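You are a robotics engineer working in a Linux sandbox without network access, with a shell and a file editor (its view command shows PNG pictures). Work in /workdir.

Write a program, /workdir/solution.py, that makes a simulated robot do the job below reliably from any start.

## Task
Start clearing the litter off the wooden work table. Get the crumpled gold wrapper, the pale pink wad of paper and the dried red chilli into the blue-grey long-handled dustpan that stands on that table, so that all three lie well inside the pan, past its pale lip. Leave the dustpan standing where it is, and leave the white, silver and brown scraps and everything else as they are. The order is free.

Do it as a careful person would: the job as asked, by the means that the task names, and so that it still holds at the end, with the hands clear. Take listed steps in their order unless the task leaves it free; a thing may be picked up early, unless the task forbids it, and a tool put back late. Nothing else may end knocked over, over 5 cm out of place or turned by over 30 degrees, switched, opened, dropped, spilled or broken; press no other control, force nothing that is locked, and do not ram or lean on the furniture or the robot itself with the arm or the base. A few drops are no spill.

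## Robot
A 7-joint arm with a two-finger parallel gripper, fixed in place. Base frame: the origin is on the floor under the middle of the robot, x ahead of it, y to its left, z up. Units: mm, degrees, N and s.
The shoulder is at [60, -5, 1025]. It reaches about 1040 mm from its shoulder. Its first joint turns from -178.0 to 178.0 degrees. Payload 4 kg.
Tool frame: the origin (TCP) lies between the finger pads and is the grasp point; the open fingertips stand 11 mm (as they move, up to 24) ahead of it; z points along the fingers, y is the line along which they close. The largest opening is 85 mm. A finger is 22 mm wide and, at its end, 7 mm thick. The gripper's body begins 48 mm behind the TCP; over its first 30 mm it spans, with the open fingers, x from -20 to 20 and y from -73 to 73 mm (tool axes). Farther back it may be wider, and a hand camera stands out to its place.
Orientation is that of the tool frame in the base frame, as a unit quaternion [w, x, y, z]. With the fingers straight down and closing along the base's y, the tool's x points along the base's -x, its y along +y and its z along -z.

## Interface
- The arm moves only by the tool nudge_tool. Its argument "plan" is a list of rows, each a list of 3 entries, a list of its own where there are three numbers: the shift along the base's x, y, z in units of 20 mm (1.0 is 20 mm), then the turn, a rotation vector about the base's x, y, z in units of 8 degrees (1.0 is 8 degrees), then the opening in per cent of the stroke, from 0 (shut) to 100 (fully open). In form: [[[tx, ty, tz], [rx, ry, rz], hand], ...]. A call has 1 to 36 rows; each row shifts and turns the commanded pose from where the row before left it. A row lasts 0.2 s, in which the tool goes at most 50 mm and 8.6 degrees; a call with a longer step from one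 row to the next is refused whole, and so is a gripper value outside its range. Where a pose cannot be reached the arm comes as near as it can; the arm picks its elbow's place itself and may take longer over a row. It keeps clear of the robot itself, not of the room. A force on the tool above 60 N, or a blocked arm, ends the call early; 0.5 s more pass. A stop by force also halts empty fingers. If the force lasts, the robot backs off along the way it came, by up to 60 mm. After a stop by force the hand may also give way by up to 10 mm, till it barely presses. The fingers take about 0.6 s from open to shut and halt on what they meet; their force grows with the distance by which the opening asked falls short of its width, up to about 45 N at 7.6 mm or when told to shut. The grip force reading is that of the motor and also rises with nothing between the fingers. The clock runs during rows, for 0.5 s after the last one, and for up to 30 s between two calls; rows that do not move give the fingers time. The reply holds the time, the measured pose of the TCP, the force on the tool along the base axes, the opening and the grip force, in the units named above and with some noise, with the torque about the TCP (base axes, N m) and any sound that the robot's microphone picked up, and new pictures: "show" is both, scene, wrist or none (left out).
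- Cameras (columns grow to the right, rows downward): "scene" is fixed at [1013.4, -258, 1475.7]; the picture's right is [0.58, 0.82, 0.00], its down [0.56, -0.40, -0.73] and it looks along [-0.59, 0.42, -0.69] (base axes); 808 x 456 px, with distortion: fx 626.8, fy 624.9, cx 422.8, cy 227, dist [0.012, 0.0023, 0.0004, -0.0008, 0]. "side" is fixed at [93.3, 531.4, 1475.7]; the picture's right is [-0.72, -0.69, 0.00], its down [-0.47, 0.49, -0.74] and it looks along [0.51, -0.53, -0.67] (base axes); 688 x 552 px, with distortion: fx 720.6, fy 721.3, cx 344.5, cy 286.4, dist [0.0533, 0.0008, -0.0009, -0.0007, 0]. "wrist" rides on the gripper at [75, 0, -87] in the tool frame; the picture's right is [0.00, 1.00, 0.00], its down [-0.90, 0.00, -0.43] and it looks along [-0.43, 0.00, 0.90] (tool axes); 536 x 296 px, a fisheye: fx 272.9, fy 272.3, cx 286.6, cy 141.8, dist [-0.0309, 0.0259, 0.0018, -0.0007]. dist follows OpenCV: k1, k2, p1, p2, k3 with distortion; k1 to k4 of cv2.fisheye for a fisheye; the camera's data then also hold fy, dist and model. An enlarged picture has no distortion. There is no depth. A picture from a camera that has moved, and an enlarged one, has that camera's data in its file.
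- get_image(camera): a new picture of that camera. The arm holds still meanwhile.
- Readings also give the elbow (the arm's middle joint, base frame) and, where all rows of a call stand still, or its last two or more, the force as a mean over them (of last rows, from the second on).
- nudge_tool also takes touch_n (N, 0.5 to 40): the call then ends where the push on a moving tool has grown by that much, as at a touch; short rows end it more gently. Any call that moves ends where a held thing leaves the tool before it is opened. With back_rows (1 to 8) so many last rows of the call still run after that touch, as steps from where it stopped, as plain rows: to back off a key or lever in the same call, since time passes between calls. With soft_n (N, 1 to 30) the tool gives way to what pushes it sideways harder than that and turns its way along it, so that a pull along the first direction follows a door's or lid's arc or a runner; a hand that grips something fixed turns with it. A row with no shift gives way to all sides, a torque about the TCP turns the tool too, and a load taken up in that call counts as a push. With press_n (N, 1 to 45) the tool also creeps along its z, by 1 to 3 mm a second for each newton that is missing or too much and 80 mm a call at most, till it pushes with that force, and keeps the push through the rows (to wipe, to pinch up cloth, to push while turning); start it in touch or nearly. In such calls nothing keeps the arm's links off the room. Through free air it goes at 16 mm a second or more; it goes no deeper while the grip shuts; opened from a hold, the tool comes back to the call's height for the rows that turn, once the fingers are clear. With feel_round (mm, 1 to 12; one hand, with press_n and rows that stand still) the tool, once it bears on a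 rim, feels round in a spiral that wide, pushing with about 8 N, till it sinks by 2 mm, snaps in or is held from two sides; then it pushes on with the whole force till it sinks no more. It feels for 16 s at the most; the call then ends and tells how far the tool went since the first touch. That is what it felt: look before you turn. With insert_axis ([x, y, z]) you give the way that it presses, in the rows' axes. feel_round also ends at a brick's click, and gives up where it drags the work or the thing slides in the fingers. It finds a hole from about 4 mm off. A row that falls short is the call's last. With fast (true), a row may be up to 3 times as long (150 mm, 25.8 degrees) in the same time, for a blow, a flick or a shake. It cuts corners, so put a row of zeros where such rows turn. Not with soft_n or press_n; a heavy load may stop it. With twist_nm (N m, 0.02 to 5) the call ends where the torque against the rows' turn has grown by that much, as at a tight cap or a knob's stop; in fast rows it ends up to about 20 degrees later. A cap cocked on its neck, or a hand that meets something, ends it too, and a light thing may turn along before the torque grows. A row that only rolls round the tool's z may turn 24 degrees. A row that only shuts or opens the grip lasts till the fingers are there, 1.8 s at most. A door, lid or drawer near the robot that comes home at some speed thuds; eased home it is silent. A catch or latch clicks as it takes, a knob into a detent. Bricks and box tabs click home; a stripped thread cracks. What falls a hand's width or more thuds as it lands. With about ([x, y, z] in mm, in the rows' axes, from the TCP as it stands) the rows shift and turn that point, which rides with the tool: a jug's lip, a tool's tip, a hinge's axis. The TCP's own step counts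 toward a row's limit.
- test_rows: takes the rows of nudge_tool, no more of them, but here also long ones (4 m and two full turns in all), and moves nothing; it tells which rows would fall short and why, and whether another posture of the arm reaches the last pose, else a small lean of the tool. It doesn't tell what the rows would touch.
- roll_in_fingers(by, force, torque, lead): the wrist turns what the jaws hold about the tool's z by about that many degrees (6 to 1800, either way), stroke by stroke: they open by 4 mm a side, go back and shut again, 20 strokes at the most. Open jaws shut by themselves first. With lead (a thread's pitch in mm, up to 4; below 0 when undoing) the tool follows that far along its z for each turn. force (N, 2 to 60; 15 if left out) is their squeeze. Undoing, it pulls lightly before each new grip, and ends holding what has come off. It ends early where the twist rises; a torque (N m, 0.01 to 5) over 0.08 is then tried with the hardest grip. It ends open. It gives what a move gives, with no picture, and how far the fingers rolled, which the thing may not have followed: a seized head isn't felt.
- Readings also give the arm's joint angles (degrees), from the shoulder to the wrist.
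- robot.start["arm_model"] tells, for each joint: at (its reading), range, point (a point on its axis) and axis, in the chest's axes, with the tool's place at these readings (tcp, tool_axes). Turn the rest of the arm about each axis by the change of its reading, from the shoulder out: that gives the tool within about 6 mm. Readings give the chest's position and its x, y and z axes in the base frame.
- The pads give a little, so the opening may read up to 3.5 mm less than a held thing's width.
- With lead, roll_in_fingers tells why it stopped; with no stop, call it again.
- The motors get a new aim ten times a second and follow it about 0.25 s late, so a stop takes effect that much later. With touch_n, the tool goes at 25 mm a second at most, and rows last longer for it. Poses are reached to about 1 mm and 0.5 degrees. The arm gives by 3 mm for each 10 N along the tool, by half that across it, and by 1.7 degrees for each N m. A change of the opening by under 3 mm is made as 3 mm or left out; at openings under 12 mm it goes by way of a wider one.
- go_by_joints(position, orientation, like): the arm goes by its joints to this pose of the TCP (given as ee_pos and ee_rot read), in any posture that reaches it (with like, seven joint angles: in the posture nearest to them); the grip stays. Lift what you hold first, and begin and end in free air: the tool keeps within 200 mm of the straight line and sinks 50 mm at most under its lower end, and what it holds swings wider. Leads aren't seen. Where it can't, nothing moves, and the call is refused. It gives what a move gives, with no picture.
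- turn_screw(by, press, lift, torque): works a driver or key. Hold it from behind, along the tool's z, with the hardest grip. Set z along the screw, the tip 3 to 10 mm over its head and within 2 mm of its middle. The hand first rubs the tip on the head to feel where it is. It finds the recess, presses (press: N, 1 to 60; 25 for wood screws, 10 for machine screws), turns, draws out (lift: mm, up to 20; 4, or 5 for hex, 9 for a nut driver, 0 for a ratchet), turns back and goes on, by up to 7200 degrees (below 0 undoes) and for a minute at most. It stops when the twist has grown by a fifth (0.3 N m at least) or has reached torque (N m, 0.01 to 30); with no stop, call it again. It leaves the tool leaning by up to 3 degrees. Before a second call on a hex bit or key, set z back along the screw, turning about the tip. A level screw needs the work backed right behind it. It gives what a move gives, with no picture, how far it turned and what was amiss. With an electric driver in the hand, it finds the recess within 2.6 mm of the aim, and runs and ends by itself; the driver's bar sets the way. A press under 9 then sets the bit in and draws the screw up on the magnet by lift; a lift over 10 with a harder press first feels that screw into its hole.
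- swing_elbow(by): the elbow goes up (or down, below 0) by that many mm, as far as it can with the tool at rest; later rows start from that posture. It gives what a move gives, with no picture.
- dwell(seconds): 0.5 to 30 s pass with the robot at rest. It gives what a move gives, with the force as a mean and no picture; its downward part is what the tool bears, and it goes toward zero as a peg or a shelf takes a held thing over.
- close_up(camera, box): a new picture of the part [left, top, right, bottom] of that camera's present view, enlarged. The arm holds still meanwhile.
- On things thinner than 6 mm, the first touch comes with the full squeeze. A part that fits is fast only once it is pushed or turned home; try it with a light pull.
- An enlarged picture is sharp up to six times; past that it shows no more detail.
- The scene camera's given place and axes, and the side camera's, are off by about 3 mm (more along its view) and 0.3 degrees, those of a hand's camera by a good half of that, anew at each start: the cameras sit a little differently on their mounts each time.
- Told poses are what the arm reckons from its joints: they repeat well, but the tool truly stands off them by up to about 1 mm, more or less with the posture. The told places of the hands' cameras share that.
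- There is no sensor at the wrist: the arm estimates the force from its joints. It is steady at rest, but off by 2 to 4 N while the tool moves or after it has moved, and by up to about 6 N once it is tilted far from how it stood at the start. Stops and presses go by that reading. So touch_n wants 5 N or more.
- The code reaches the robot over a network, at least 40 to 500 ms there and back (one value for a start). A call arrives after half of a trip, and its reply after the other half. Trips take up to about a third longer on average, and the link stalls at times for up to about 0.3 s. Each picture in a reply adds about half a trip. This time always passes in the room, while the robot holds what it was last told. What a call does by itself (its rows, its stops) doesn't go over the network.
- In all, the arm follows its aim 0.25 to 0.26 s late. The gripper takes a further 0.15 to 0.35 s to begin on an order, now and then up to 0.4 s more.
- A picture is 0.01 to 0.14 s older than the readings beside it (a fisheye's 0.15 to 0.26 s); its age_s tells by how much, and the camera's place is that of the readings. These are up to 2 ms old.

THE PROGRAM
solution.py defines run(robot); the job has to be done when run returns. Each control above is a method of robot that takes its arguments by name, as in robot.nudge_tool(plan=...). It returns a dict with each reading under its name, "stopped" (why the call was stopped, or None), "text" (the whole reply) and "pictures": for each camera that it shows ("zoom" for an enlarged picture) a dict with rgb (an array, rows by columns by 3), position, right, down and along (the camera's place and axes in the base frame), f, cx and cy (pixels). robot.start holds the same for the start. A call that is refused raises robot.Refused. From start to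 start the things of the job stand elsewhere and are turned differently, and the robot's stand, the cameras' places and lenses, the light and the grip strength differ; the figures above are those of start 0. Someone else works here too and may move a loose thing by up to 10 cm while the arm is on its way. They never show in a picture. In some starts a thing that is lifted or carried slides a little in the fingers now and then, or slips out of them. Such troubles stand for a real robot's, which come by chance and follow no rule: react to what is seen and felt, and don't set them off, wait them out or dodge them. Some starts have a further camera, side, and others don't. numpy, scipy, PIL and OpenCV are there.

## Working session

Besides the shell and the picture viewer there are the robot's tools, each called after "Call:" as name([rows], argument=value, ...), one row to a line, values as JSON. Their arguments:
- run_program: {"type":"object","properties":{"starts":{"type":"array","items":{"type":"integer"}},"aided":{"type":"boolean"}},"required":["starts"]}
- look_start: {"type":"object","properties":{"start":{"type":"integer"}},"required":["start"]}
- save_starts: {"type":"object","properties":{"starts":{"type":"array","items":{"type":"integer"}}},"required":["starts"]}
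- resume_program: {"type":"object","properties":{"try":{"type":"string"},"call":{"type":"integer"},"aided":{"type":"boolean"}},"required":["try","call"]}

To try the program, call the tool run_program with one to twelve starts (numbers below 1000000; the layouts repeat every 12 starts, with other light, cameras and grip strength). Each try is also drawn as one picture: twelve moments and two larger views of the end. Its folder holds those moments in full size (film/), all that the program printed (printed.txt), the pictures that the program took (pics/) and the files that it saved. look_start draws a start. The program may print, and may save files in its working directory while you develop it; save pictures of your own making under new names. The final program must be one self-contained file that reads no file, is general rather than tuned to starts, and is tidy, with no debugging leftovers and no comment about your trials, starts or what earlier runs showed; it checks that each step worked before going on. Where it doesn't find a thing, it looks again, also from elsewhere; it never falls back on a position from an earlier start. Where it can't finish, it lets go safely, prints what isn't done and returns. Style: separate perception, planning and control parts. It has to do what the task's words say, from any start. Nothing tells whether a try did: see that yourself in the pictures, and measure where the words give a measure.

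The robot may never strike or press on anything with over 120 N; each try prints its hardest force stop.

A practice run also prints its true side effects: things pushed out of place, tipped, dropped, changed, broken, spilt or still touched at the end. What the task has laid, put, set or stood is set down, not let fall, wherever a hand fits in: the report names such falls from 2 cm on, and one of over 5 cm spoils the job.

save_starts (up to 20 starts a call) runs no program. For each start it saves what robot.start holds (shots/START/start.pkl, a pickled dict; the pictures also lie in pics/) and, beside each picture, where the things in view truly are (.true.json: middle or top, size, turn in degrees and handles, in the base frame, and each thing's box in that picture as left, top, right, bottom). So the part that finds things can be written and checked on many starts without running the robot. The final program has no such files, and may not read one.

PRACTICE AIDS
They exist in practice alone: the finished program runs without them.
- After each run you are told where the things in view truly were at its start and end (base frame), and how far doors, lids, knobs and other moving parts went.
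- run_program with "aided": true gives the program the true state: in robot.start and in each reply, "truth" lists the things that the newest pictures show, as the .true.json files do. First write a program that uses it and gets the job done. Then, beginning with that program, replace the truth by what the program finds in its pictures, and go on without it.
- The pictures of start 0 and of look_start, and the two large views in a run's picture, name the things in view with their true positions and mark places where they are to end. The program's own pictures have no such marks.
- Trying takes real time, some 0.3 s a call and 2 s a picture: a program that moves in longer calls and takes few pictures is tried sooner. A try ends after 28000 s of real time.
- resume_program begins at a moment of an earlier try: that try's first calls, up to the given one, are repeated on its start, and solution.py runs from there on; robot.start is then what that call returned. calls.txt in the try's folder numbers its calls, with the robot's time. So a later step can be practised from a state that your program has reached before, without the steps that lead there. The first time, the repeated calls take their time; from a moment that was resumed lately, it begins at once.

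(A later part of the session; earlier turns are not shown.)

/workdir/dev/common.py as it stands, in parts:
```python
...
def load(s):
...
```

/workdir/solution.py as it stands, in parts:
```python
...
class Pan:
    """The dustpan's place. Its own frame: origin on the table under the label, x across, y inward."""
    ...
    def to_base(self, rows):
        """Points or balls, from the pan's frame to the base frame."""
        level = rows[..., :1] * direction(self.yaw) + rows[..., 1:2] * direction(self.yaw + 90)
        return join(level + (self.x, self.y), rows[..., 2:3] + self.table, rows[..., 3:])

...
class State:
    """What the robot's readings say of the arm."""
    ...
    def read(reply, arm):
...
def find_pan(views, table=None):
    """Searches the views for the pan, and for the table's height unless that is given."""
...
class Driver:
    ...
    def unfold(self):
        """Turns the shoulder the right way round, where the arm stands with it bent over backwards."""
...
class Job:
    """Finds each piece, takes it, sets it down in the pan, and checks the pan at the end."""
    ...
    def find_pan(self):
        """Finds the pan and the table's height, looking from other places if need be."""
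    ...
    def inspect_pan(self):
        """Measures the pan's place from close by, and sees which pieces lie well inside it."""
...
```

```bash
cd /workdir; cat src/d_control.py src/e_dbg.py; cat dev/build.sh dev/ed.py
```

```text
# ======================================================================================
# Control
# ======================================================================================

TOUCH = 7           # N; the push that counts as a touch
SHUT_STEP = 4       # the fingers shut by this much at a time
EMPTY = 4           # shut fingers that are closer than this hold nothing
WELL_INSIDE = 3     # a piece counts as in the pan when all of it lies this far within the floor
PAN_DOUBT = 35      # two cameras may differ by this much on where the pan stands
ATTEMPTS = 7        # for each piece


class Setback(Exception):
    """A step didn't work; the job looks again and makes a new attempt."""


class Driver:
    """Moves the arm and takes the pictures."""

    def __init__(self, robot):
        self.robot = robot
        self.arm = Arm(robot.start)
        self.state = State.read(robot.start, self.arm)
        self.opening = self.state.opening
        self.fixed_cameras = [name for name in robot.start["pictures"] if name != "wrist"]
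        wrist, axes = robot.start["pictures"]["wrist"], tool_axes(self.state.pose)
        self.mount = dict(wrist, position=(wrist["position"] - self.state.pose[:3]) @ axes,
                          **{name: wrist[name] @ axes for name in ("right", "down", "along")})

    def view(self, camera, reply=None):
        reply = reply or self.robot.get_image(camera=camera)
        return View(reply["pictures"][camera], self.state.balls(self.arm))

    def send(self, poses, **options):
        """Goes through these poses, a row to each. Tells why the arm stopped early, if it did."""
        for first in range(0, len(poses), 36):
            chunk = np.array([self.state.pose, *poses[first:first + 36]])
            turns = Rotation.from_matrix(tool_axes(chunk))
            turns = (turns[1:] * turns[:-1].inv()).as_rotvec(degrees=True)
            hand = float(np.clip(100 * self.opening / STROKE, 0, 100))
            rows = [[(shift / 20).tolist(), (turn / 8).tolist(), hand]
                    for shift, turn in zip(np.diff(chunk[:, :3], axis=0), turns)]
            reply = self.robot.nudge_tool(plan=rows, **options)
            self.state = State.read(reply, self.arm)
            if reply["stopped"]:
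                return reply["stopped"]
        return None

    def follow(self, path, step=30, opening=None):
        """Follows a path with a gentle start and stop, at up to so many mm to a row."""
        self.opening = self.opening if opening is None else opening
        path = np.array([self.state.pose, *path])
        change = np.diff(path, axis=0)
        rows = np.maximum(norm(change[:, :3]) / step, (abs(change[:, 3]) + norm(change[:, 4:])) / 7.0)
        stations = np.r_[0, np.cumsum(rows + 1e-9)]
        count = int(np.ceil(stations[-1])) + 2
        speeds = np.minimum(1, (np.minimum(np.arange(count), np.arange(count)[::-1]) + 1) / 3)
        wanted = np.cumsum(speeds) / speeds.sum() * stations[-1]
        poses = np.stack([np.interp(wanted, stations, column) for column in path.T], -1)
        stopped = self.send([*poses, poses[-1]])
        if stopped or norm(self.state.pose[:3] - path[-1, :3]) > 8:
            raise Setback(f"the arm didn't get there: {stopped or 'it fell short'}")

    def feel_for(self, pose, beyond):
        """Goes on along the fingers to the pose and beyond, slowly at the end. Tells whether it touched."""
        distance = norm(pose[:3] - self.state.pose[:3])
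        backs = np.r_[np.arange(distance - 5, 9, -5), np.arange(min(8, distance), -beyond, -1.6)]
        return self.send([backed_off(pose, back) for back in backs], touch_n=TOUCH) is not None

    def grip(self, opening):
        self.opening = opening
        self.send([self.state.pose] * 2)

    def shut_over(self, ground, width):
        """Shuts the fingers with their tips just above the ground, on a thing that is about so wide.

        They go step by step: under the full squeeze at once, a crumpled thing may shoot out.
        """
        while self.opening - SHUT_STEP > 12 and self.state.opening < self.opening + 9:
            narrowest = min(width, self.state.opening - SHUT_STEP)
            rise = ground + 0.8 - lowest(from_tool(self.state.pose, closing_fingertips(self.state.opening, narrowest)))
            if rise > 0.8:
                self.back_off(rise)
            self.grip(self.opening - SHUT_STEP)
        self.grip(0)

    def release(self, opening):
        """Opens the fingers without pressing them on the ground, and draws them back."""
        shut, opened = (lowest(from_tool(self.state.pose, fingertips(w))) for w in (self.state.opening, opening))
        self.back_off(excess(shut - opened) + 1)
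        self.grip(opening)
        self.back_off(APPROACH)

    def back_off(self, distance):
        self.follow([backed_off(self.state.pose, distance)], step=18)

    @property
    def holding(self):
        return self.opening == 0 and self.state.opening > EMPTY

    def unfold(self):
        """Turns the shoulder the right way round, where the arm stands with it bent over backwards."""
        for rise, inward in ((20, 0), (60, 60), (0, 100)):
            if self.state.joints[1] > 0 and abs(self.state.joints[2]) < 100:
                return
            facing = float(self.arm.facing(self.state.pose))
            twist = float(np.clip(self.state.joints[6], -60, 60))
            pose = np.r_[self.state.pose[:3] + join(-inward * direction(facing), rise), facing + twist, 0, 0]
            x, y, z, w = Rotation.from_matrix(tool_axes(pose)).as_quat()
            try:
                reply = self.robot.go_by_joints(position=pose[:3].tolist(), orientation=[w, x, y, z],
                                                like=[facing, 20, 0, 90, 0, 70, twist])
            except self.robot.Refused:
                continue
            self.state = State.read(reply, self.arm)


class Job:
    """Finds each piece, takes it, sets it down in the pan, and checks the pan at the end."""

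    def __init__(self, robot):
        self.driver = Driver(robot)
        self.arm = self.driver.arm
        self.views = {name: self.driver.view(name, robot.start) for name in robot.start["pictures"]}
        self.table_map = TableMap()
        self.pan = None
        self.in_pan = {}        # the balls of each piece that lies well inside it
        self.confirmed = set()  # the pieces that were seen there since the hand last took hold of anything
        self.doubted = []       # kinds and places at which a close look showed nothing
        self.attempts = dict.fromkeys(LITTER, 0)
        self.table_doubt = 14   # a touch farther than this above the table is a touch on something else

    @property
    def world(self):
        return World(self.arm, self.pan, self.table_map)

    def run(self):
        self.find_pan()
        self.driver.unfold()
        self.inspect_pan()
        while self.next_piece():
            for kind in iter(self.next_piece, None):
                self.attempts[kind] += 1
                try:
                    self.pick_and_place(kind)
                except Setback as setback:
                    print(f"{kind.name}: {setback}")
                    dbg("SETBACK", kind.name, setback, self.driver.state.pose.round())
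                    self.let_go()
            self.inspect_pan()

    def next_piece(self):
        left = [kind for kind in LITTER if kind not in self.in_pan and self.attempts[kind] < ATTEMPTS]
        return min(left, key=self.attempts.get, default=None)

    # ----- looking -----

    def look(self, camera):
        view = self.views[camera] = self.driver.view(camera)
        if self.pan:
            self.table_map.add(view, self.pan)
        return view

    def find_pan(self):
        """Finds the pan and the table's height, looking from other places if need be."""
        start = self.driver.state.pose
        facing = self.arm.facing(start)
        for swing, twist in ((None, None), (0, 90), (-35, 0), (35, -90), (70, 0), (-70, 0)):
            if swing is not None:
                self.driver.unfold()
                place = self.arm.shoulder[:2] + 360 * direction(facing + swing)
                self.driver.follow([np.r_[place, start[2] + 40, facing + swing + twist, 0, 0]])
                for camera in self.views:
                    self.look(camera)
            self.pan = find_pan([self.views[name] for name in (*self.driver.fixed_cameras, "wrist")])
            if self.pan:
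                for view in self.views.values():
                    self.table_map.add(view, self.pan)
                return
        raise Setback("the dustpan wasn't found")

    def look_over(self, points, heights):
        """Takes a picture of these points with the hand's camera."""
        world = self.world
        self.travel(world, plan_looks(world, self.driver.state, self.driver.mount, points, heights), STROKE)
        return self.look("wrist")

    def look_round(self, place, reach, heights):
        return self.look_over(place + grid([-reach, 0, reach], [-reach, 0, reach], [0]), heights)

    def inspect_pan(self):
        """Measures the pan's place from close by, and sees which pieces lie well inside it."""
        floor = np.r_[grid(np.arange(-90, 91, 30), np.arange(-75, 76, 30), [10]), grid([-150, 0, 150], [-145, -110], [0])]
        try:
            view = self.look_over(self.pan.to_base(floor), (170, 240, TALL + 40))
        except Setback as setback:
            print(f"looking into the dustpan: {setback}")
            view = self.look("wrist")
        pan, match = fit_pan(view, self.pan, free_height=not any(self.attempts.values()))
        if match > PAN_MATCH or (match > 0.55 and pan.distance_to(self.pan) < PAN_DOUBT):
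            self.pan = pan
        dbg("pan", np.round([pan.x, pan.y, pan.table, pan.yaw], 1), round(match, 2))
        self.in_pan = {kind: self.in_pan[kind] for kind in self.confirmed}
        for kind in LITTER:
            for sighting in find_litter(view, kind, self.pan, Patch(self.pan.x, self.pan.y, 170, 1.5))[:1]:
                dbg("inpan", kind.name, self.pan.local(sighting.centre).round(), round(sighting.quality, 2), round(self.pan.depth_inside(sighting.balls)))
                if sighting.quality > 0.4:
                    self.confirm(sighting)

    def confirm(self, sighting):
        """Notes a piece that the hand's camera shows well inside the pan. Tells whether it does."""
        inside = self.pan.depth_inside(sighting.balls) > WELL_INSIDE
        if inside:
            self.in_pan[sighting.kind] = sighting.balls
            self.confirmed.add(sighting.kind)
        return inside

    def track_pan(self):
        """Checks with a fixed camera that the pan still stands where it did. Tells whether it has moved."""
        for camera in self.driver.fixed_cameras:
            view = self.look(camera)
            pan, match = fit_pan(view, self.pan)
            dbg("track", camera, np.round([pan.x, pan.y, pan.table, pan.yaw], 1), round(match, 2), round(pan.distance_to(self.pan)), False)
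            if match > 0.65 and pan.distance_to(self.pan) < PAN_DOUBT:
                return False
            pan = find_pan([view], self.pan.table) if match else None
            if pan and pan.distance_to(self.pan) > PAN_DOUBT:
                dbg("track", camera, np.round([pan.x, pan.y, pan.table, pan.yaw], 1), round(match, 2), round(pan.distance_to(self.pan)), True)
                self.in_pan = {kind: pan.to_base(join(self.pan.local(balls), balls[:, 2:] - (self.pan.table, 0)))
                               for kind, balls in self.in_pan.items()}
                self.pan = pan
                return True
        return False

    def candidates(self, kind, views):
        """Sightings on the table and within reach, as pairs of merit and sighting, the best first."""
        world = self.world
        found = [sighting for view in views for sighting in find_litter(view, kind, self.pan, workspace(2.5))
                 if world.within_table[world.area.index(sighting.centre)] > -30
                 and norm(sighting.centre - self.arm.shoulder) < 960]

        def merit(sighting):
            support = sum(other.quality for other in found if norm(other.centre - sighting.centre) < 30)
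            doubts = sum(k is kind and norm(place - sighting.centre) < 30 for k, place in self.doubted)
            doubts += world.to_tall[world.area.index(sighting.centre)] < 0
            return (0.7 * sighting.quality + 0.3 * support) * 0.5 ** doubts

        return sorted(((merit(sighting), sighting) for sighting in found), key=lambda pair: -pair[0])

    def locate(self, kind):
        """Finds a piece with the cameras as they stand, else by going over the table high up."""
        self.track_pan()
        found = self.candidates(kind, [self.views[name] for name in self.driver.fixed_cameras[:1]])
        if found and found[0][0] > 0.7:
            return found[0][1]
        found = self.candidates(kind, [self.look(name) for name in self.views])
        for place in search_places(self.world, self.driver.state):
            if found and found[0][0] > 0.45:
                break
            try:
                self.look_round(place, 130, [TALL + 40])
            except Setback:
                continue
            views = [self.views["wrist"], *(self.look(name) for name in self.driver.fixed_cameras)]
            found = sorted(found + self.candidates(kind, views), key=lambda pair: -pair[0])
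        if not found or found[0][0] < 0.2:
            self.attempts[kind] += 3
            raise Setback("it is nowhere to be seen")
        return found[0][1]

    # ----- moving -----

    def travel(self, world, goals, opening, load=(), back=0):
        """Goes to the first of these poses that has a safe route, stopping so far back. Gives its index."""
        for i, goal in enumerate(goals):
            path = plan_route(world, self.driver.state, backed_off(goal, back), opening, load, goal)
            if path is not None:
                dbg("travel", i, np.round(goal), "maxz", path[:, 2].max().round())
                if len(load):
                    self.driver.follow(path, step=20)
                else:
                    self.driver.follow(path, opening=opening)
                return i
        raise Setback("there is no safe way there")

    def pick_and_place(self, kind):
        sighting, neighbours = self.close_in(self.locate(kind))
        if not self.confirm(sighting):
            grasp = self.hover(sighting, neighbours)
            self.confirmed.clear()
            self.in_pan[kind] = self.place(kind, self.pick(sighting, grasp))

    def hover(self, sighting, neighbours=None):
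        """Goes to where a grasp of the piece begins, and gives that grasp."""
        world = self.world
        grasps = plan_grasps(world, self.driver.state, sighting, neighbours)
        if not grasps:
            self.doubted.append((sighting.kind, sighting.centre))
            self.look_round(sighting.centre, 130, [TALL + 40])
            raise Setback("there is no room for the hand")
        opening = max(grasp.opening for grasp in grasps)
        return grasps[self.travel(world, [grasp.pose for grasp in grasps], opening, back=HOVER)]

    def look_closely(self, sighting, neighbours):
        """Looks at a piece from where its grasp begins, else from farther off, out of the hand's shadow."""
        kind, area = sighting.kind, Patch(*sighting.centre[:2], 180, 1.2)
        grasp = self.hover(sighting, neighbours)
        view = self.look("wrist")
        found = find_litter(view, kind, self.pan, area)
        if not found:
            dbg("SETBACK second look")
            view = self.look_round(sighting.centre, 60, (150, 220))
            found = find_litter(view, kind, self.pan, area)
        if not found:
            self.doubted.append((kind, sighting.centre))
            raise Setback("it isn't where it was seen")
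        dbg("look", kind.name, found[0].centre.round(1), round(found[0].axis), round(found[0].quality, 2), "shift", round(norm(found[0].centre - sighting.centre), 1), "op", round(grasp.opening), "cost", round(grasp.cost, 1))
        return found[0], find_neighbours(view, found[0], self.pan)

    def close_in(self, sighting):
        """Looks at a piece from close by until two looks agree. Gives it and what lies round it."""
        neighbours, centres = None, []
        for _ in range(5):
            sighting, neighbours = self.look_closely(sighting, neighbours)
            if centres and norm(sighting.centre - centres[-1]) < 9:
                return sighting, neighbours
            centres.append(sighting.centre)
        # A piece that stands on end shows another outline from each side, and its foot lies amid them.
        middle = np.mean(centres[1:], 0)
        if norm(centres[1:] - middle).max() > 30:
            raise Setback("the looks at it don't agree")
        return sighting.moved_to(middle), None

    def pick(self, sighting, grasp):
        """Feels for the table beside the piece, shuts the fingers just above it, and gives the load."""
        driver = self.driver
        if abs(driver.opening - grasp.opening) > 3:
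            driver.grip(grasp.opening)
        ground = self.pan.ground(sighting.centre)
        touched = driver.feel_for(grasp.pose, 22)
        felt = lowest(from_tool(driver.state.pose, fingertips(driver.state.opening)))
        dbg("felt", felt, touched, driver.state.pose.round(1))
        if not touched or felt > ground + self.table_doubt:
            self.table_doubt += 2
            raise Setback("the fingers didn't come down on the table beside it")
        driver.shut_over(felt, sighting.kind.grip_width)
        dbg("grip", driver.state.opening, driver.state.pose.round(1))
        if not driver.holding:
            raise Setback("the fingers shut on nothing")
        self.pan = replace(self.pan, table=self.pan.table + felt - ground)
        self.table_doubt = 5
        return to_tool(driver.state.pose, sighting.balls + (0, 0, felt - ground, 0))

    def place(self, kind, load):
        """Carries the load into the pan, lowers it till it touches and lets go. Gives where it lies."""
        driver = self.driver
        driver.follow([raised(driver.state.pose, CARRY_HEIGHT)], step=12)
        self.look("wrist")  # DBG
        self.track_pan()
        for _ in range(3):
            if not driver.holding:
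                raise Setback("it slipped out of the fingers")
            world, width = self.world, driver.state.opening
            opening = float(np.clip(width + 15, kind.free_width, STROKE))
            lying = np.reshape([ball for balls in self.in_pan.values() for ball in balls], (-1, 4))
            drops = plan_drops(world, driver.state, load, opening, lying, len(LITTER) - len(self.in_pan) - 1)
            drop = drops[self.travel(world, drops, width, load, back=APPROACH)]
            self.look("wrist")  # DBG
            if self.track_pan() or not driver.holding:
                continue
            driver.feel_for(drop, 10)
            dbg("drop", self.pan.local(drop).round(), (driver.state.pose - drop).round(1), driver.state.opening, driver.state.joints)
            if driver.holding and driver.state.pose[2] < drop[2] + 20:
                balls = from_tool(driver.state.pose, load)
                driver.release(opening)
                return balls
            driver.back_off(norm(backed_off(drop, APPROACH)[:3] - driver.state.pose[:3]))
        raise Setback("it couldn't be set down in the pan")

    def let_go(self):
        """Sets down whatever the hand holds, right where it is, and lifts the hand off the table."""
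        driver = self.driver
        try:
            height = lowest(from_tool(driver.state.pose, fingertips(driver.state.opening))) - self.pan.table
            if driver.holding:
                driver.feel_for(backed_off(driver.state.pose, -height), 10)
                driver.release(min(driver.state.opening + 35, STROKE))
            elif height < CARRY_HEIGHT:
                driver.grip(max(driver.opening, 30))
                driver.back_off(CARRY_HEIGHT + 15 - height)
        except Setback as setback:
            print(f"while letting go: {setback}")


def run(robot):
    job = Job(robot)
    try:
        job.run()
    except (Setback, robot.Refused) as trouble:
        print(f"Stopped: {trouble}")
        if job.pan:
            job.let_go()
    missing = [kind.name for kind in LITTER if kind not in job.confirmed]
    if missing:
        print("Not seen well inside the dustpan: " + ", ".join(missing))
    else:
        print("All three pieces lie well inside the dustpan.")


def dbg(*a):
    np.set_printoptions(suppress=True, linewidth=200)
    with open("dbg.txt", "a") as f:
        print(*a, file=f)
#!/bin/sh
cd /workdir; cat src/*.py > solution.py
def sub(path, old, new):
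    s=open(path).read()
    assert s.count(old)==1, (path, old, s.count(old))
    open(path,'w').write(s.replace(old,new))
A,B,C,D=[f'/workdir/src/{n}.py' for n in('a_geometry','b_perception','c_planning','d_control')]
```

```bash
cd /workdir; sed -n 1,60p src/b_perception.py | sed -n 38,62p; cat dev/exp5.py; cat /tmp/cfg5.py; cat runs/018_start43/dbg.txt | cut -c1-170; cat runs/018_start43/printed.txt
```

```text
        """Each cell's distance from the mask."""
        return np.minimum(cv2.distanceTransform((~mask).astype(np.uint8), cv2.DIST_L2, 5), 1e4) * self.cell

    def depth(self, mask):
        """How far within the mask each cell lies; below 0 outside it."""
        return self.distance(~mask) - self.distance(mask)

    def ring(self, mask, near, far):
        distance = self.distance(mask)
        return (distance > near) & (distance < far)


def workspace(cell):
    return Patch(300, 0, 1000, cell)


def project(camera, points):
    """The pixels at which a camera sees these points, and whether they fall within its picture."""
    offset = points - camera["position"]
    x, y, z = offset @ camera["right"], offset @ camera["down"], offset @ camera["along"]
    k = camera["dist"]
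    if camera["model"] == "fisheye":
        radius = np.hypot(x, y) + 1e-9
def run(robot):
    np.set_printoptions(precision=1, suppress=True, linewidth=200)
    rng = np.random.default_rng(int(robot.start["pictures"]["scene"]["rgb"].sum()) % 100000 + SEED)
    job = Job(robot); d = job.driver
    job.find_pan(); d.unfold(); job.inspect_pan(); job.pan = replace(job.pan, table=780.5)
    last = {}
    orig = robot.nudge_tool
    class R:
        def __getattr__(self, n): return getattr(robot, n)
        def nudge_tool(self, **k):
            r = orig(**k); last['r'] = r; return r
    d.robot = R()
    def truth():
        for cam in ("wrist", "scene", "side"):
            if cam in robot.start["pictures"]:
                r = robot.get_image(camera=cam); last['img'] = r; last['cam'] = cam
                ts = [t for t in r.get("truth", []) if t["name"] == "toffee wrapper" and "centre" in t]
                if ts: return ts[0]
    s = job.locate(WRAPPER); s, nb = job.close_in(s)
    home = job.pan.to_base(np.array([*HOME, 0.]))
    t0 = truth()
    for n in range(N):
        try:
            if t0 is None or t0['centre'][2] < 770: dbg("EXP gone"); return
            c = np.array(t0['centre'][:2], float)
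            facing = bearing(c - job.arm.shoulder[:2])
            if norm(c - d.state.pose[:2]) > 25 or last['cam'] != 'wrist':
                up = raised(d.state.pose, max(0, 875 - d.state.pose[2]))
                if job.pan.covers(c, 50): up[2] = 930
                d.follow([up, np.r_[c, up[2], facing, 0, 0]], opening=85); t0 = truth()
            f = find_litter(d.view('wrist', last['img']), WRAPPER, job.pan, Patch(*c, 100, 1.2))
            yaw = t0['yaw']; axis = f[0].axis if f else yaw
            ang, lag, tip, toss = TRIAL(rng, n, t0)
            h = min((facing + wrap(axis + ang + 90 + k - facing) for k in (0, 180)), key=lambda x: abs(x - facing))
            per = "nosee"
            if f:
                sides = direction([h, h + 90]); along, across = sides @ (f[0].cells - f[0].centre[:2]).T
                low, high = np.percentile(across[abs(along) < 16], [0.5, 99.5])
                if t0['centre'][2] < 799: c = f[0].centre[:2] + sides[1] * (low + high) / 2
                per = f"pax{wrap(2 * (axis - yaw)) / 2:.0f} seen{high-low:.0f}"
            pose = np.r_[c, 780.5 + 10, h, 0, 0]
            pose = backed_off(pose, -(lowest(from_tool(pose, fingertips(85))) - 780.5))
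            d.follow([raised(d.state.pose, max(0, 860 - d.state.pose[2])), backed_off(pose, HOVER)], opening=85)
            d.feel_for(pose, 22)
            felt = lowest(from_tool(d.state.pose, fingertips(d.state.opening)))
            seq = ""
            while d.opening - 4 > 12 and d.state.opening < d.opening + min(lag, 9):
                nar = min(60, d.state.opening - 4)
                rise = felt + tip - lowest(from_tool(d.state.pose, closing_fingertips(d.state.opening, nar)))
                if rise > 0.8: d.send([backed_off(d.state.pose, rise)] * 2)
                d.grip(d.opening - 4)
                if d.state.opening > d.opening + 0.7: seq += f"{d.opening:.0f}:{d.state.opening:.0f}/{last['r']['gripper_force']:.0f},"
            if lag > 9 or d.state.opening < d.opening + lag: d.grip(0)
            z0 = d.state.pose[2]
            msg = f"EXP tilt{t0['tilt']} z{t0['centre'][2]:.0f} a{ang:.0f} lag{lag} tip{tip} {per} felt{felt-780:.0f} | w{d.state.opening:.1f} f{last['r']['gripper_force']:.0f} "
            def held():
                if d.state.opening < max(d.opening + 0.8, 4): raise Setback("." * 37 + "empty")
            try:
                held()
                d.follow([raised(d.state.pose, CARRY_HEIGHT)], step=12); msg += f"lift{d.state.opening:.1f} "; held()
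                top = np.r_[home[:2], d.state.pose[2], 0, 0, 0]
                top[3] = d.state.pose[3] + np.clip(facing - d.state.pose[3], -30, 30)
                d.follow([top + (40, 20, 0, 30, 15, 0), top + (-20, -20, 0, -30, -15, 0), top], step=20); held()
                d.send([d.state.pose] * 25); held()
                msg += f"carry{d.state.opening:.1f} "
                if toss:
                    lean = 35 * direction(rng.uniform(0, 360)); d.follow([np.r_[top[:2], top[2] + 15, top[3], lean]]); d.grip(85); d.follow([raised(top, 35)])
                else:
                    d.feel_for(np.r_[top[:2], z0, top[3:]], 6); d.release(85); d.back_off(HOVER - APPROACH)
                t0 = truth(); msg += "OK"
            except Setback as e:
                at = d.state.pose[:2]; d.grip(85); d.follow([np.r_[at, 875, d.state.pose[3], 0, 0]]); t0 = truth()
                msg += f"LOST {str(e)[37:55]} flew{norm(t0['centre'][:2] - at) if t0 else -1:.0f}"
            dbg(msg, seq)
        except Setback as e:
            dbg("EXP setback", e); d.grip(85); d.back_off(40); t0 = truth()
HOME=(0,-250)
N=26
SEED=0
def TRIAL(rng,n,t):
    if t['tilt']<15: return rng.choice([7,7,7,rng.uniform(0,180)]), rng.choice([2.5,5,20]), 0.8, True
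    return rng.uniform(0,180), rng.choice([2.5,5,20]), 0.8, rng.random()<0.3
travel 0 [ 578.  381. 1150.   51.   -9.  -16.] maxz 1150.0
pan [745.7 312.6 775.6 139. ] 0.83
track scene [744.5 311.4 775.6 139.1] 0.91 2 False
travel 0 [423.  83. 800.  57.   0.   0.] maxz 1151.0
look dried red chilli [419.8  87.  781.6] 59 0.99 shift 3.9 op 48 cost 1.9
travel 0 [421.  86. 800.  59.   0.   0.] maxz 875.0
look dried red chilli [419.7  86.9 781.6] 59 1.0 shift 0.1 op 43 cost 7.6
travel 0 [421.  86. 800.  59.   0.   0.] maxz 875.0
felt 780.6937483736693 True [420.6  86.  802.5  59.1   0.    0.2]
grip 14.0 [420.8  86.1 805.1  59.1   0.    0.2]
track scene [748.8 308.5 780.7 139.2] 0.91 6 False
travel 0 [726. 345. 811.  99. -15.   0.] maxz 927.0
track scene [749.4 307.9 780.7 139.1] 0.91 6 False
drop [ 36. -12.] [ 1.1  0.3  0.2 -0.4 -0.  -0.1] 14.0 [32.4 64.9  6.5 42.3  1.8 59.9 68.1]
track scene [748.6 308.4 780.7 139.2] 0.9 5 False
travel 0 [374. 193. 799.  81.   0.   0.] maxz 924.0
look gold wrapper [359.2 204.6 792.7] 156 0.98 shift 17.2 op 85 cost 8.5
travel 0 [362. 203. 800.  73.  -1.  -5.] maxz 875.0
look gold wrapper [358.5 204.8 792.7] 157 0.96 shift 0.7 op 85 cost 8.0
travel 0 [361. 204. 799.  74.   0.   0.] maxz 874.0
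felt 780.7469815301847 True [361.2 204.2 791.4  73.7  -0.2  -0.3]
grip 60.0 [361.6 203.9 800.9  73.7  -0.2  -0.3]
track scene [748.3 308.9 780.7 139.3] 0.91 5 False
travel 0 [769. 340. 807.   9. -25.   0.] maxz 921.0
SETBACK gold wrapper the arm didn't get there: stopped in row 9: the held thing left the tool; the commanded pose is now the measured one [407. 334. 846.  43. -12.  -0.]
track scene [748.5 308.5 780.7 139.2] 0.91 6 False
travel 0 [808. -20. 806.  29. -13.  -7.] maxz 879.0
look pink wad [801.3 -15.6 793.7] 48 0.99 shift 11.3 op 69 cost 6.6
travel 0 [798. -16. 806.  38. -12.  -9.] maxz 879.0
look pink wad [801.7 -15.7 793.7] 47 0.99 shift 0.5 op 64 cost 6.0
travel 0 [798. -16. 806.  37. -12.  -9.] maxz 879.0
felt 781.5421214426061 True [799.  -15.4 801.1  36.9 -11.5  -8.8]
grip 22.0 [797.3 -16.7 807.7  36.9 -11.8  -8.7]
track scene [749.2 308.1 781.5 139.3] 0.9 6 False
travel 0 [770. 323. 812.   9. -25.   5.] maxz 929.0
track scene [750.6 307.  781.5 139.2] 0.9 8 False
drop [-12. -24.] [ 3.6  0.4 -0.2 -0.3 -0.2 -0.1] 22.0 [ 42.4  68.2  36.9  45.2 -20.8  52.4 -13.6]
track scene [750.3 307.2 781.5 139.2] 0.91 8 False
travel 0 [368. 340. 800.  12.   0.   0.] maxz 922.0
look gold wrapper [370.7 341.8 793.5] 81 1.0 shift 3.6 op 85 cost 6.2
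travel 0 [371. 344. 800.  -2.   0.   0.] maxz 875.0
look gold wrapper [370.7 341.2 793.5] 79 1.0 shift 0.7 op 85 cost 8.2
travel 0 [371. 344. 800.  -4.   0.   0.] maxz 875.0
felt 780.7063136788385 True [371.2 343.9 791.4  -4.4  -0.   -0.2]
SETBACK gold wrapper the arm didn't get there: stopped in row 3: the held thing left the tool; the commanded pose is now the measured one [371. 345. 801.  -4.   0.  -0.]
track scene [749.2 308.1 781.5 139.2] 0.9 6 False
travel 0 [372. 345. 800.  -9.   0.   0.] maxz 875.0
look gold wrapper [371.4 341.7 793.5] 74 1.0 shift 0.5 op 85 cost 6.0
travel 0 [372. 345. 800.  -9.   0.   0.] maxz 875.0
look gold wrapper [371.1 341.8 793.5] 73 1.0 shift 0.3 op 85 cost 6.0
travel 0 [372. 345. 800. -10.   0.   0.] maxz 876.0
felt 780.9458291009705 True [372.  344.3 791.5  -9.8   0.2  -0. ]
grip 54.8 [372.5 345.2 805.2  -9.8  -0.   -0.3]
SETBACK gold wrapper the arm didn't get there: stopped in row 4: the held thing left the tool; the commanded pose is now the measured one [373. 345. 830. -10.   0.   0.]
track scene [748.7 308.5 780.9 139.2] 0.91 5 False
travel 0 [381. 364. 799.  -8.   0.   0.] maxz 874.0
look gold wrapper [380.3 361.6 792.9] 78 1.0 shift 0.2 op 85 cost 6.0
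travel 0 [381. 365. 799.  -5.   0.   0.] maxz 874.0
look gold wrapper [380.1 361.8 792.9] 78 1.0 shift 0.2 op 85 cost 6.0
travel 0 [380. 365. 799.  -5.   0.   0.] maxz 875.0
felt 780.7534533963984 True [380.6 364.4 791.3  -5.2   0.2  -0. ]
grip 10.8 [381.  364.7 805.   -5.2   0.2  -0.1]
track scene [748.5 308.5 780.8 139.1] 0.9 5 False
travel 0 [683. 351. 810. 144. -10.   0.] maxz 930.0
SETBACK gold wrapper the arm didn't get there: stopped in row 26: the held thing left the tool; the commanded pose is now the measured one [540. 401. 878. 145. -10.  -0.]
track scene [748.5 308.6 780.8 139.3] 0.91 6 False
travel 0 [478. 525. 802.  48. -20. -22.] maxz 878.0
look gold wrapper [478.6 531.8 792.8] 80 1.0 shift 14.0 op 85 cost 48.6
travel 0 [477. 530. 802. 177. -10.  -1.] maxz 876.0
look gold wrapper [476.7 530.1 792.8] 60 0.98 shift 2.5 op 76 cost 31.5
travel 0 [476. 528. 801. 167.  -5.  -1.] maxz 876.0
felt 781.2570946706476 True [475.7 528.9 797.1 166.9  -5.2  -0.8]
SETBACK gold wrapper the arm didn't get there: stopped in row 2: the held thing left the tool; the commanded pose is now the measured one [474. 528. 802. 167.  -5.  -1.]
track scene [748.5 308.6 780.8 139.3] 0.9 6 False
travel 0 [475. 525. 802. -29. -14.   6.] maxz 1046.0
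look gold wrapper [481.1 527.8 792.8] 77 0.99 shift 2.5 op 76 cost 39.0
travel 0 [480. 527. 800. 174. -10.   1.] maxz 1052.0
look gold wrapper [477.9 527.1 792.8] 54 0.98 shift 3.3 op 76 cost 30.2
travel 0 [476. 526. 802. -19. -10.   1.] maxz 1078.0
felt 781.5965558796535 True [477.7 526.9 797.7 -19.4  -9.6   1.9]
grip 50.8 [476.3 527.3 807.4 -19.5 -10.2   1.8]
SETBACK gold wrapper the arm didn't get there: stopped in row 4: the held thing left the tool; the commanded pose is now the measured one [476. 527. 827. -20. -10.   1.]
track scene [748.9 308.4 781.6 139.1] 0.9 6 False
travel 0 [516. 321. 802. 184. -15.  -1.] maxz 874.0
look gold wrapper [523.2 305.3 793.6] 155 0.99 shift 14.0 op 85 cost 12.1
travel 0 [522. 302. 802.  52. -12. -16.] maxz 903.0
look gold wrapper [527.4 307.  793.6] 154 1.0 shift 4.6 op 85 cost 44.6
travel 0 [523. 308. 802. 151. -22.  12.] maxz 901.0
felt 781.4617792678648 True [527.8 307.2 795.2 151.3 -22.   11.9]
grip 37.6 [521.9 308.7 807.3 151.3 -22.   11.9]
track scene [748.9 308.3 781.5 139.2] 0.9 6 False
travel 0 [683. 351. 818. 144.  -5.   0.] maxz 936.0
SETBACK gold wrapper the arm didn't get there: stopped in row 29: the held thing left the tool; the commanded pose is now the measured one [667. 356. 911. 145.  -4.   0.]
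travel 0 [ 576.  385. 1151.   52.   -9.  -16.] maxz 1151.0
pan [744.9 312.7 781.5 139.1] 0.82
inpan dried red chilli [ 33. -19.] 0.99 21
inpan pink wad [-22. -36.] 0.97 41
gold wrapper: the arm didn't get there: stopped in row 9: the held thing left the tool; the commanded pose is now the measured one
gold wrapper: the arm didn't get there: stopped in row 3: the held thing left the tool; the commanded pose is now the measured one
gold wrapper: the arm didn't get there: stopped in row 4: the held thing left the tool; the commanded pose is now the measured one
gold wrapper: the arm didn't get there: stopped in row 26: the held thing left the tool; the commanded pose is now the measured one
gold wrapper: the arm didn't get there: stopped in row 2: the held thing left the tool; the commanded pose is now the measured one
gold wrapper: the arm didn't get there: stopped in row 4: the held thing left the tool; the commanded pose is now the measured one
gold wrapper: the arm didn't get there: stopped in row 29: the held thing left the tool; the commanded pose is now the measured one
Not seen well inside the dustpan: gold wrapper
```

```bash
cd /workdir; cat dev/t22.py; cat dev/sum.py; ls runs | tail -30; wc -l runs/018_start43/calls.txt; grep -n -i "stop\|left" runs/018_start43/calls.txt | cut -c1-200 | head -40
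```

```text
from rp import *
ims=[]
for f in sorted(glob.glob(f'/workdir/runs/{sys.argv[1]}/pics/*_wrist.png')):
    n=int(f[-13:-10])
    if not int(sys.argv[2])<=n<=int(sys.argv[3]): continue
    im=cv2.imread(f)[60:240,170:410]; im=cv2.resize(np.clip((im/255.)**0.6*255,0,255).astype(np.uint8),None,fx=1.25,fy=1.25)
    cv2.putText(im,str(n),(2,12),0,0.45,(0,255,255),1); ims.append(im)
tile(ims[:25],5)
import sys,glob,re
for r in sorted(sum((glob.glob(f'/workdir/runs/{a}*') for a in sys.argv[1:]),[]),key=lambda r:(r.split('/')[-1][:3],int(r.split('start')[1]))):
    L=open(r+'/dbg.txt').read().splitlines(); o=[]; q=[]
    for l in L:
        if l.startswith('look'): k=l.split('[')[0].split()[-1][:4]; q.append(float(l.split(']')[1].split()[1])); sh=float(l.split('shift')[1].split()[0]); o+= [f'SHIFT{sh:.0f}'] if sh>30 else []
        elif l.startswith('felt'): z=float(l.split()[1]); o+=[f'felt{z-780:.0f}'] if abs(z-780.4)>1.5 else []
        elif l.startswith('grip'): o.append(f'{k}{float(l.split()[1]):.0f}')
        elif l.startswith('drop'): a=re.findall(r'\[(.*?)\]',l); o.append(f'>{float(l.split("]")[2].split()[0]):.0f}' + (f'(dz{float(a[1].split()[2]):.0f})' if abs(float(a[1].split()[2]))>3 else ''))
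        elif l.startswith('SETBACK'): o.append('!!'+re.sub(r"the arm didn't get there: stopped in|the fingers|; the commanded.*one",'',l[8:])[:75])
        elif l.startswith('track') and l.endswith('True'): o.append('PANMOVED')
        elif l.startswith('pan'): o.append('P'+l.split()[-1]+f'/{float(l.split("[")[1].split()[2])-780:.0f}')
        elif l.startswith('inpan'): o.append('i'+l.split()[-1]+('' if float(l.split()[-2])>0.6 else 'q'+l.split()[-2]))
    print(r.split('/')[-1],' '.join(o),f'minq{min(q,default=0)}')
015_start29
015_start30
015_start31
015_start32
015_start33
015_start34
015_start37
015_start47
016_start11
016_start23
016_start35
016_start47
017_start17
017_start29
017_start41
017_start5
018_start31
018_start32
018_start33
018_start34
018_start42
018_start43
018_start44
018_start46
019_start11
019_start23
019_start35
019_start47
019_start59
019_start71
258 runs/018_start43/calls.txt
```

```bash
cd /workdir; cat runs/018_start43/calls.txt | cut -c1-110 | sed -n 45,135p
```

```text
45 104.4 s nudge_tool
46 105.8 s nudge_tool
47 107.7 s nudge_tool
48 109.1 s nudge_tool
49 111.5 s nudge_tool
50 112.0 s get_image
51 112.8 s get_image
52 116.3 s nudge_tool
53 120.4 s nudge_tool
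54 122.2 s nudge_tool
55 124.3 s nudge_tool
56 126.5 s nudge_tool
57 126.9 s get_image
58 134.7 s nudge_tool
59 135.2 s get_image
60 138.2 s nudge_tool
61 138.7 s get_image
62 141.6 s nudge_tool
63 143.4 s nudge_tool
64 149.8 s nudge_tool
65 151.6 s nudge_tool
66 153.4 s nudge_tool
67 155.4 s nudge_tool
68 156.8 s nudge_tool
69 158.7 s nudge_tool
70 160.5 s nudge_tool
71 162.4 s nudge_tool
72 163.8 s nudge_tool
73 165.1 s nudge_tool
74 166.7 s nudge_tool
75 168.4 s nudge_tool
76 170.5 s nudge_tool
77 172.8 s nudge_tool
78 174.6 s nudge_tool
79 177.0 s nudge_tool
80 177.4 s get_image
81 178.1 s get_image
82 187.8 s nudge_tool
83 193.1 s nudge_tool
84 193.6 s get_image
85 194.3 s get_image
86 199.5 s nudge_tool
87 201.3 s nudge_tool
88 203.1 s nudge_tool
89 205.3 s nudge_tool
90 205.8 s get_image
91 207.0 s get_image
92 207.8 s get_image
93 208.6 s get_image
94 214.7 s nudge_tool
95 215.3 s get_image
96 218.5 s nudge_tool
97 219.0 s get_image
98 221.8 s nudge_tool
99 228.4 s nudge_tool
100 230.2 s nudge_tool
101 231.7 s nudge_tool
102 233.3 s nudge_tool
103 234.8 s nudge_tool
104 236.6 s nudge_tool
105 238.2 s nudge_tool
106 240.0 s nudge_tool
107 242.3 s nudge_tool
108 243.5 s nudge_tool
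109 244.9 s nudge_tool
110 247.3 s nudge_tool
111 247.9 s get_image
112 249.1 s get_image
113 249.9 s get_image
114 250.7 s get_image
115 254.3 s nudge_tool
116 254.8 s get_image
117 257.5 s nudge_tool
118 258.0 s get_image
119 260.8 s nudge_tool
120 267.4 s nudge_tool
121 269.2 s nudge_tool
122 271.2 s nudge_tool
123 273.1 s nudge_tool
124 274.6 s nudge_tool
125 276.0 s nudge_tool
126 277.9 s nudge_tool
127 279.8 s nudge_tool
128 281.7 s nudge_tool
129 283.1 s nudge_tool
130 284.8 s nudge_tool
131 286.9 s nudge_tool
132 288.9 s nudge_tool
133 290.3 s nudge_tool
134 291.9 s nudge_tool
135 293.8 s nudge_tool
```

```bash
cd /workdir/dev; python3 t22.py 018_start43 40 260; cat rp.py | head -60
```

```text
import json, cv2, numpy as np, sys
sys.path.insert(0,'/workdir'); sys.path.insert(0,'/workdir/dev')
import solution as S
def pic(path):
    j=json.load(open(path[:-4]+'.json'))
    p={k:(np.array(v,float) if isinstance(v,list) else v) for k,v in j.items()}
    p['rgb']=cv2.imread(path)[...,::-1].copy()
    return p
def false_colour(c):
    u=np.clip((c[...,0]+0.45)/0.6,0,1); v=np.clip((c[...,1]+0.15)/0.8,0,1); b=np.clip((c[...,2]+2)/3,0,1)
    return [cv2.applyColorMap((x*255).astype(np.uint8),cv2.COLORMAP_TURBO) for x in (u,v)]+[cv2.cvtColor((b*255).astype(np.uint8),cv2.COLOR_GRAY2BGR)]
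import pickle, glob
_d=pickle.load(open('/workdir/shots/0/start.pkl','rb')); _arm=S.Arm(_d); _st=S.State.read(_d,_arm); _w=_d['pictures']['wrist']; _ax=S.tool_axes(_st.pose)
_C=np.stack([_w[n]@_ax for n in('right','down','along')],1); _P=(_w['position']-_st.pose[:3])@_ax
def wrist_view(path,opening=70):
    p=pic(path); R=np.stack([p[n] for n in('right','down','along')],1)@_C.T; tcp=p['position']-R@_P
    b=np.r_[S.hand_balls(opening),S.hand_balls(85)]
    v=S.View(p,S.join(tcp+b[:,:3]@R.T,b[:,3:])); v.tcp=tcp; v.R=R
    return v
def tile(ims,cols,out='/tmp/a.png'):
    while len(ims)%cols: ims.append(ims[0]*0)
    cv2.imwrite(out,np.vstack([np.hstack(ims[i:i+cols]) for i in range(0,len(ims),cols)]))
```

View /tmp/a.png

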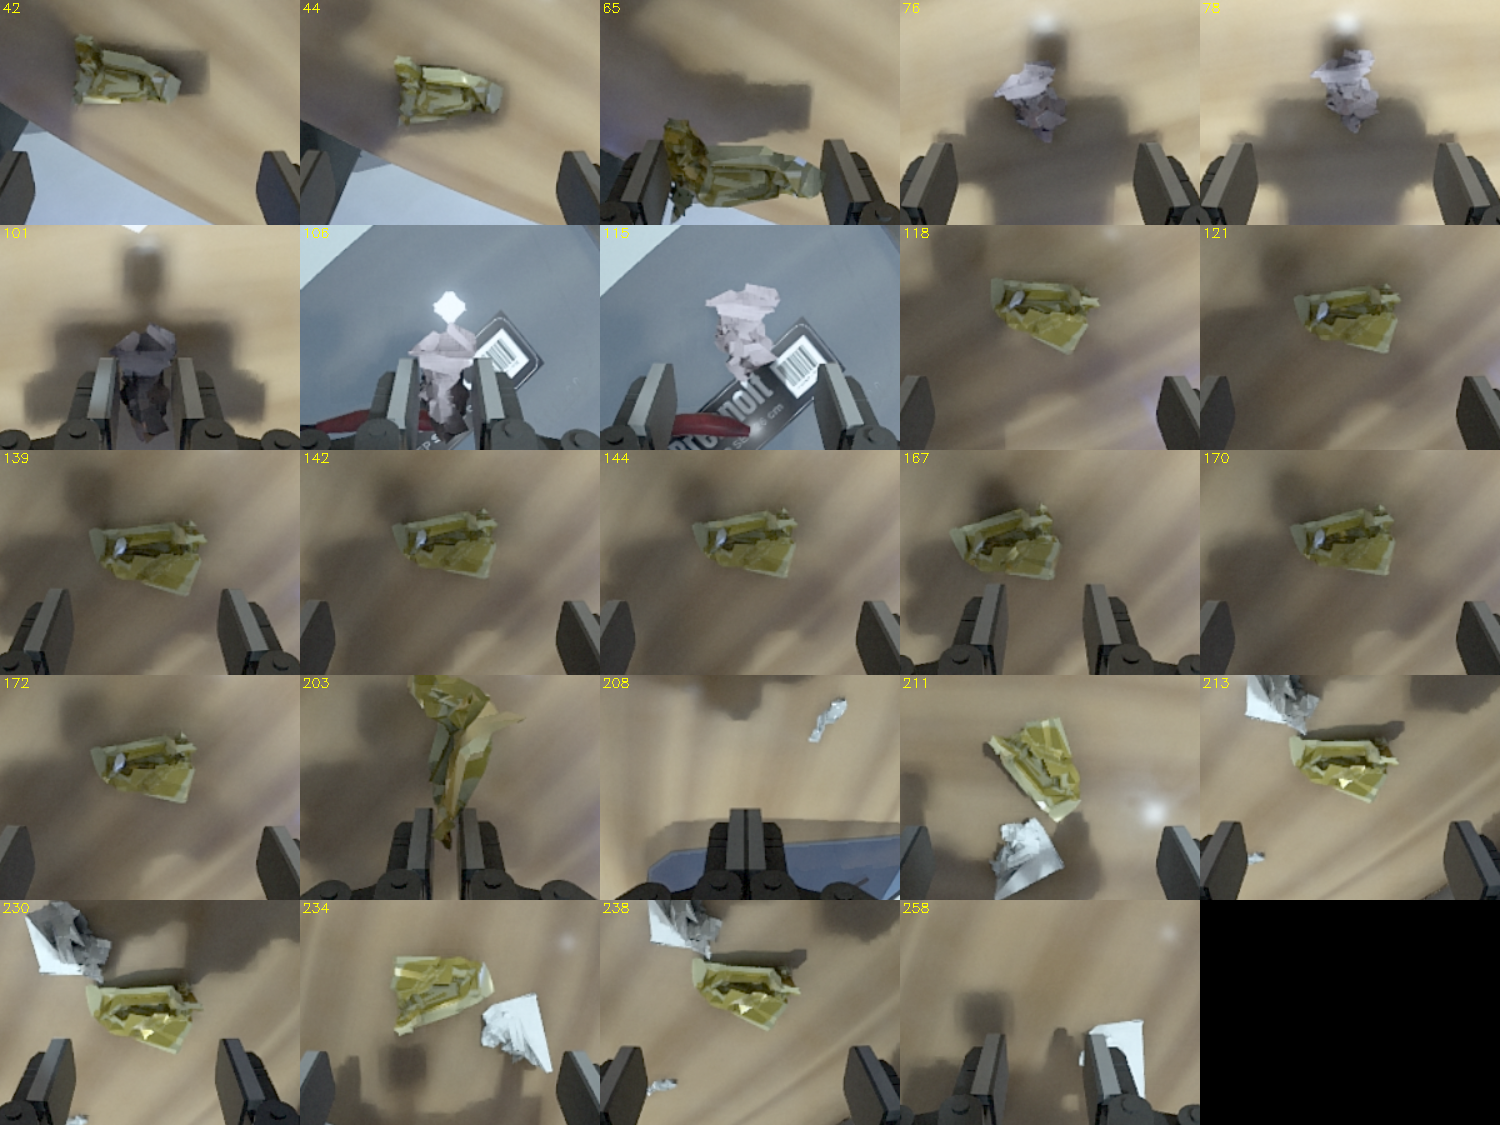

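```bash
cd /workdir; grep -n "" runs/018_start43/calls.txt | sed -n 110,120p; python3 - <<'E'
s=open('dev/exp5.py').read()
s=s.replace('''    rng = np.random.default_rng(int(robot.start["pictures"]["scene"]["rgb"].sum()) % 100000 + SEED)
    job = Job(robot); d = job.driver
    job.find_pan(); d.unfold(); job.inspect_pan(); job.pan = replace(job.pan, table=780.5)
''','''    import pickle
    rng = np.random.default_rng(SEED)
    now = robot.start
    class F:
        start = pickle.load(open('/workdir/shots/43/start.pkl', 'rb'))
        def __getattr__(self, n): return getattr(robot, n)
    job = Job(F()); d = job.driver
    job.find_pan(); d.state = State.read(robot.get_image(camera='wrist'), d.arm); d.opening = d.state.opening
    job.pan = Pan(745, 312.7, 780.5, 139.1)
''').replace('if cam in robot.start["pictures"]:','if True:').replace('home = job.pan.to_base(np.array([*HOME, 0.]))','home = np.array([*HOME, 780.])')
s=s.replace('''msg = f"EXP tilt''','''cv2.imwrite(f"w{n:02d}.png", last['img']['pictures'][last['cam']]['rgb'][..., ::-1])
            msg = f"EXP{n} yaw{yaw:.0f} tilt''')
open('dev/exp6.py','w').write(s)
open('/tmp/cfg6.py','w').write('''
HOME=(420,200)
N=24
SEED=0
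def TRIAL(rng,n,t):
    return [90,75,105,60,120,90,45,135,30,150,15,165][n%12]+rng.uniform(-5,5), 20, 0.8, False
''')
E
cat src/*.py /tmp/cfg6.py dev/exp6.py > solution.py
```

```text
110:110 247.3 s nudge_tool
111:111 247.9 s get_image
112:112 249.1 s get_image
113:113 249.9 s get_image
114:114 250.7 s get_image
115:115 254.3 s nudge_tool
116:116 254.8 s get_image
117:117 257.5 s nudge_tool
118:118 258.0 s get_image
119:119 260.8 s nudge_tool
120:120 267.4 s nudge_tool
```

Call:
resume_program(try="018_start43", call=114, aided=true)

```text
start 43: the program crashed; ended at 253 s after 1 calls; force stops 0; side effects: toffee wrapper was let fall 4 cm into its place; picture: runs/020_start43/film.png
truly, at the start (base frame, mm): paper wad middle [800.0, -18.0, 793.0], turned 53.0 degrees; blue dustpan top [743.0, 312.0, 783.0], turned 139.0 degrees; toffee wrapper middle [358.0, 195.0, 791.0], turned 148.0 degrees; dried chilli middle [431.0, 102.0, 786.0], turned 54.0 degrees; blue dustpan middle [712.0, 277.0, 1223.0], turned 139.0 degrees; foil shred middle [566.0, 453.0, 783.0], turned -68.0 degrees; paper wad middle [438.0, 495.0, 796.0], turned 10.0 degrees; grey bin lid button middle [609.0, 616.0, 1079.0], slid to -0.0 (shut 0.0, open 4.0); grey bin middle [669.0, 664.0, 930.0], turned -45.0 degrees; grey bin lid middle [676.0, 683.0, 1086.0], turned to 0.8 degrees (shut 0.0, open 92.0)
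truly, at the end (base frame, mm): paper wad middle [784.0, 322.0, 796.0], turned 13.0 degrees; blue dustpan top [743.0, 312.0, 783.0], turned 139.0 degrees; toffee wrapper middle [368.0, 341.0, 785.0], turned -81.0 degrees; dried chilli middle [730.0, 365.0, 789.0], turned 95.0 degrees; paper wad middle [438.0, 495.0, 796.0], turned 10.0 degrees; foil shred middle [566.0, 453.0, 783.0], turned -68.0 degrees; blue dustpan middle [712.0, 277.0, 1223.0], turned 139.0 degrees; grey bin lid button middle [609.0, 616.0, 1079.0], slid to -0.0 (shut 0.0, open 4.0)
truly, parts that move: grey bin lid button slides from 0 (shut) to 4 (open) mm: -0 at the start, -0 to -0 on the way, -0 at the end; grey bin lid turns from 0 (shut) to 92 (open) degrees: 0.8 at the start, 0.8 to 0.8 on the way, 0.8 at the end; bristles turns from -50 (shut) to 50 (open) degrees: -0.9 at the start, -0.9 to -0.9 on the way, -0.9 at the end; bristles turns from -50 (shut) to 50 (open) degrees: 0 at the start, 0 to 0 on the way, 0 at the end; bristles turns from -50 (shut) to 50 (open) degrees: -0.9 at the start, -0.9 to -0.9 on the way, -0.9 at the end; bristles turns from -50 (shut) to 50 (open) degrees: 0 at the start, 0 to 0 on the way, 0 at the end; bristles turns from -50 (shut) to 50 (open) degrees: -0.9 at the start, -0.9 to -0.9 on the way, -0.9 at the end; bristles turns from -50 (shut) to 50 (open) degrees: 0 at the start, 0 to 0 on the way, 0 at the end
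Traceback (most recent call last):
  File "solution.py", line 1444, in run
    job.find_pan(); d.state = State.read(robot.get_image(camera='wrist'), d.arm); d.opening = d.state.opening
                              ~~~~~~~~~~^^^^^^^^^^^^^^^^^^^^^^^^^^^^^^^^^^^^^^^^
  File "solution.py", line 292, in read
    w, x, y, z = reply["ee_rot"]
                 ~~~~~^^^^^^^^^^
KeyError: 'ee_rot'
```

```bash
cd /workdir; sed -i "s/State.read(robot.get_image(camera='wrist'), d.arm)/State.read(robot.dwell(seconds=0.5), d.arm)/" dev/exp6.py; cat src/*.py /tmp/cfg6.py dev/exp6.py > solution.py
```

```text
(no output)
```

Call:
resume_program(try="018_start43", call=114, aided=true)

```text
start 43: the program ran to its end; ended at 533 s after 134 calls; force stops 0; side effects: scrap on the floor; scrap was dropped, not set down; toffee wrapper was let fall 81 cm into its place; picture: runs/021_start43/film.png
truly, at the start (base frame, mm): paper wad middle [800.0, -18.0, 793.0], turned 53.0 degrees; blue dustpan top [743.0, 312.0, 783.0], turned 139.0 degrees; toffee wrapper middle [358.0, 195.0, 791.0], turned 148.0 degrees; dried chilli middle [431.0, 102.0, 786.0], turned 54.0 degrees; blue dustpan middle [712.0, 277.0, 1223.0], turned 139.0 degrees; foil shred middle [566.0, 453.0, 783.0], turned -68.0 degrees; paper wad middle [438.0, 495.0, 796.0], turned 10.0 degrees; grey bin lid button middle [609.0, 616.0, 1079.0], slid to -0.0 (shut 0.0, open 4.0); grey bin middle [669.0, 664.0, 930.0], turned -45.0 degrees; grey bin lid middle [676.0, 683.0, 1086.0], turned to 0.8 degrees (shut 0.0, open 92.0)
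truly, at the end (base frame, mm): paper wad middle [784.0, 322.0, 796.0], turned 13.0 degrees; blue dustpan top [743.0, 312.0, 783.0], turned 139.0 degrees; toffee wrapper middle [220.0, -231.0, 11.0], turned 29.0 degrees; dried chilli middle [730.0, 365.0, 789.0], turned 95.0 degrees; blue dustpan middle [712.0, 277.0, 1223.0], turned 139.0 degrees; foil shred middle [566.0, 453.0, 783.0], turned -68.0 degrees; paper wad middle [438.0, 495.0, 796.0], turned 10.0 degrees
truly, parts that move: grey bin lid button slides from 0 (shut) to 4 (open) mm: -0 at the start, -0 to -0 on the way, -0 at the end; grey bin lid turns from 0 (shut) to 92 (open) degrees: 0.8 at the start, 0.8 to 0.8 on the way, 0.8 at the end
```

```bash
cd /workdir; grep EXP runs/021_start43/dbg.txt | cut -c1-200
```

```text
EXP0 yaw-81 tilt162 z785 a91 lag20 tip0.8 pax-25 seen38 felt1 | w36.8 f28 lift36.8 carry36.8 OK 33:37/16,29:37/22,25:37/28,
EXP1 yaw-113 tilt162 z785 a73 lag20 tip0.8 pax-12 seen37 felt1 | w36.0 f28 lift36.0 carry35.6 OK 33:36/18,29:36/18,25:36/28,
EXP2 yaw-126 tilt162 z785 a100 lag20 tip0.8 pax-13 seen40 felt1 | w37.2 f28 lift37.2 carry37.2 OK 37:43/3,33:37/17,29:37/23,25:37/28,
EXP3 yaw-141 tilt162 z785 a55 lag20 tip0.8 pax-9 seen52 felt1 | w36.4 f28 lift30.0 LOST row 21: the held t flew470 33:36/18,29:36/18,25:36/28,
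EXP gone
```

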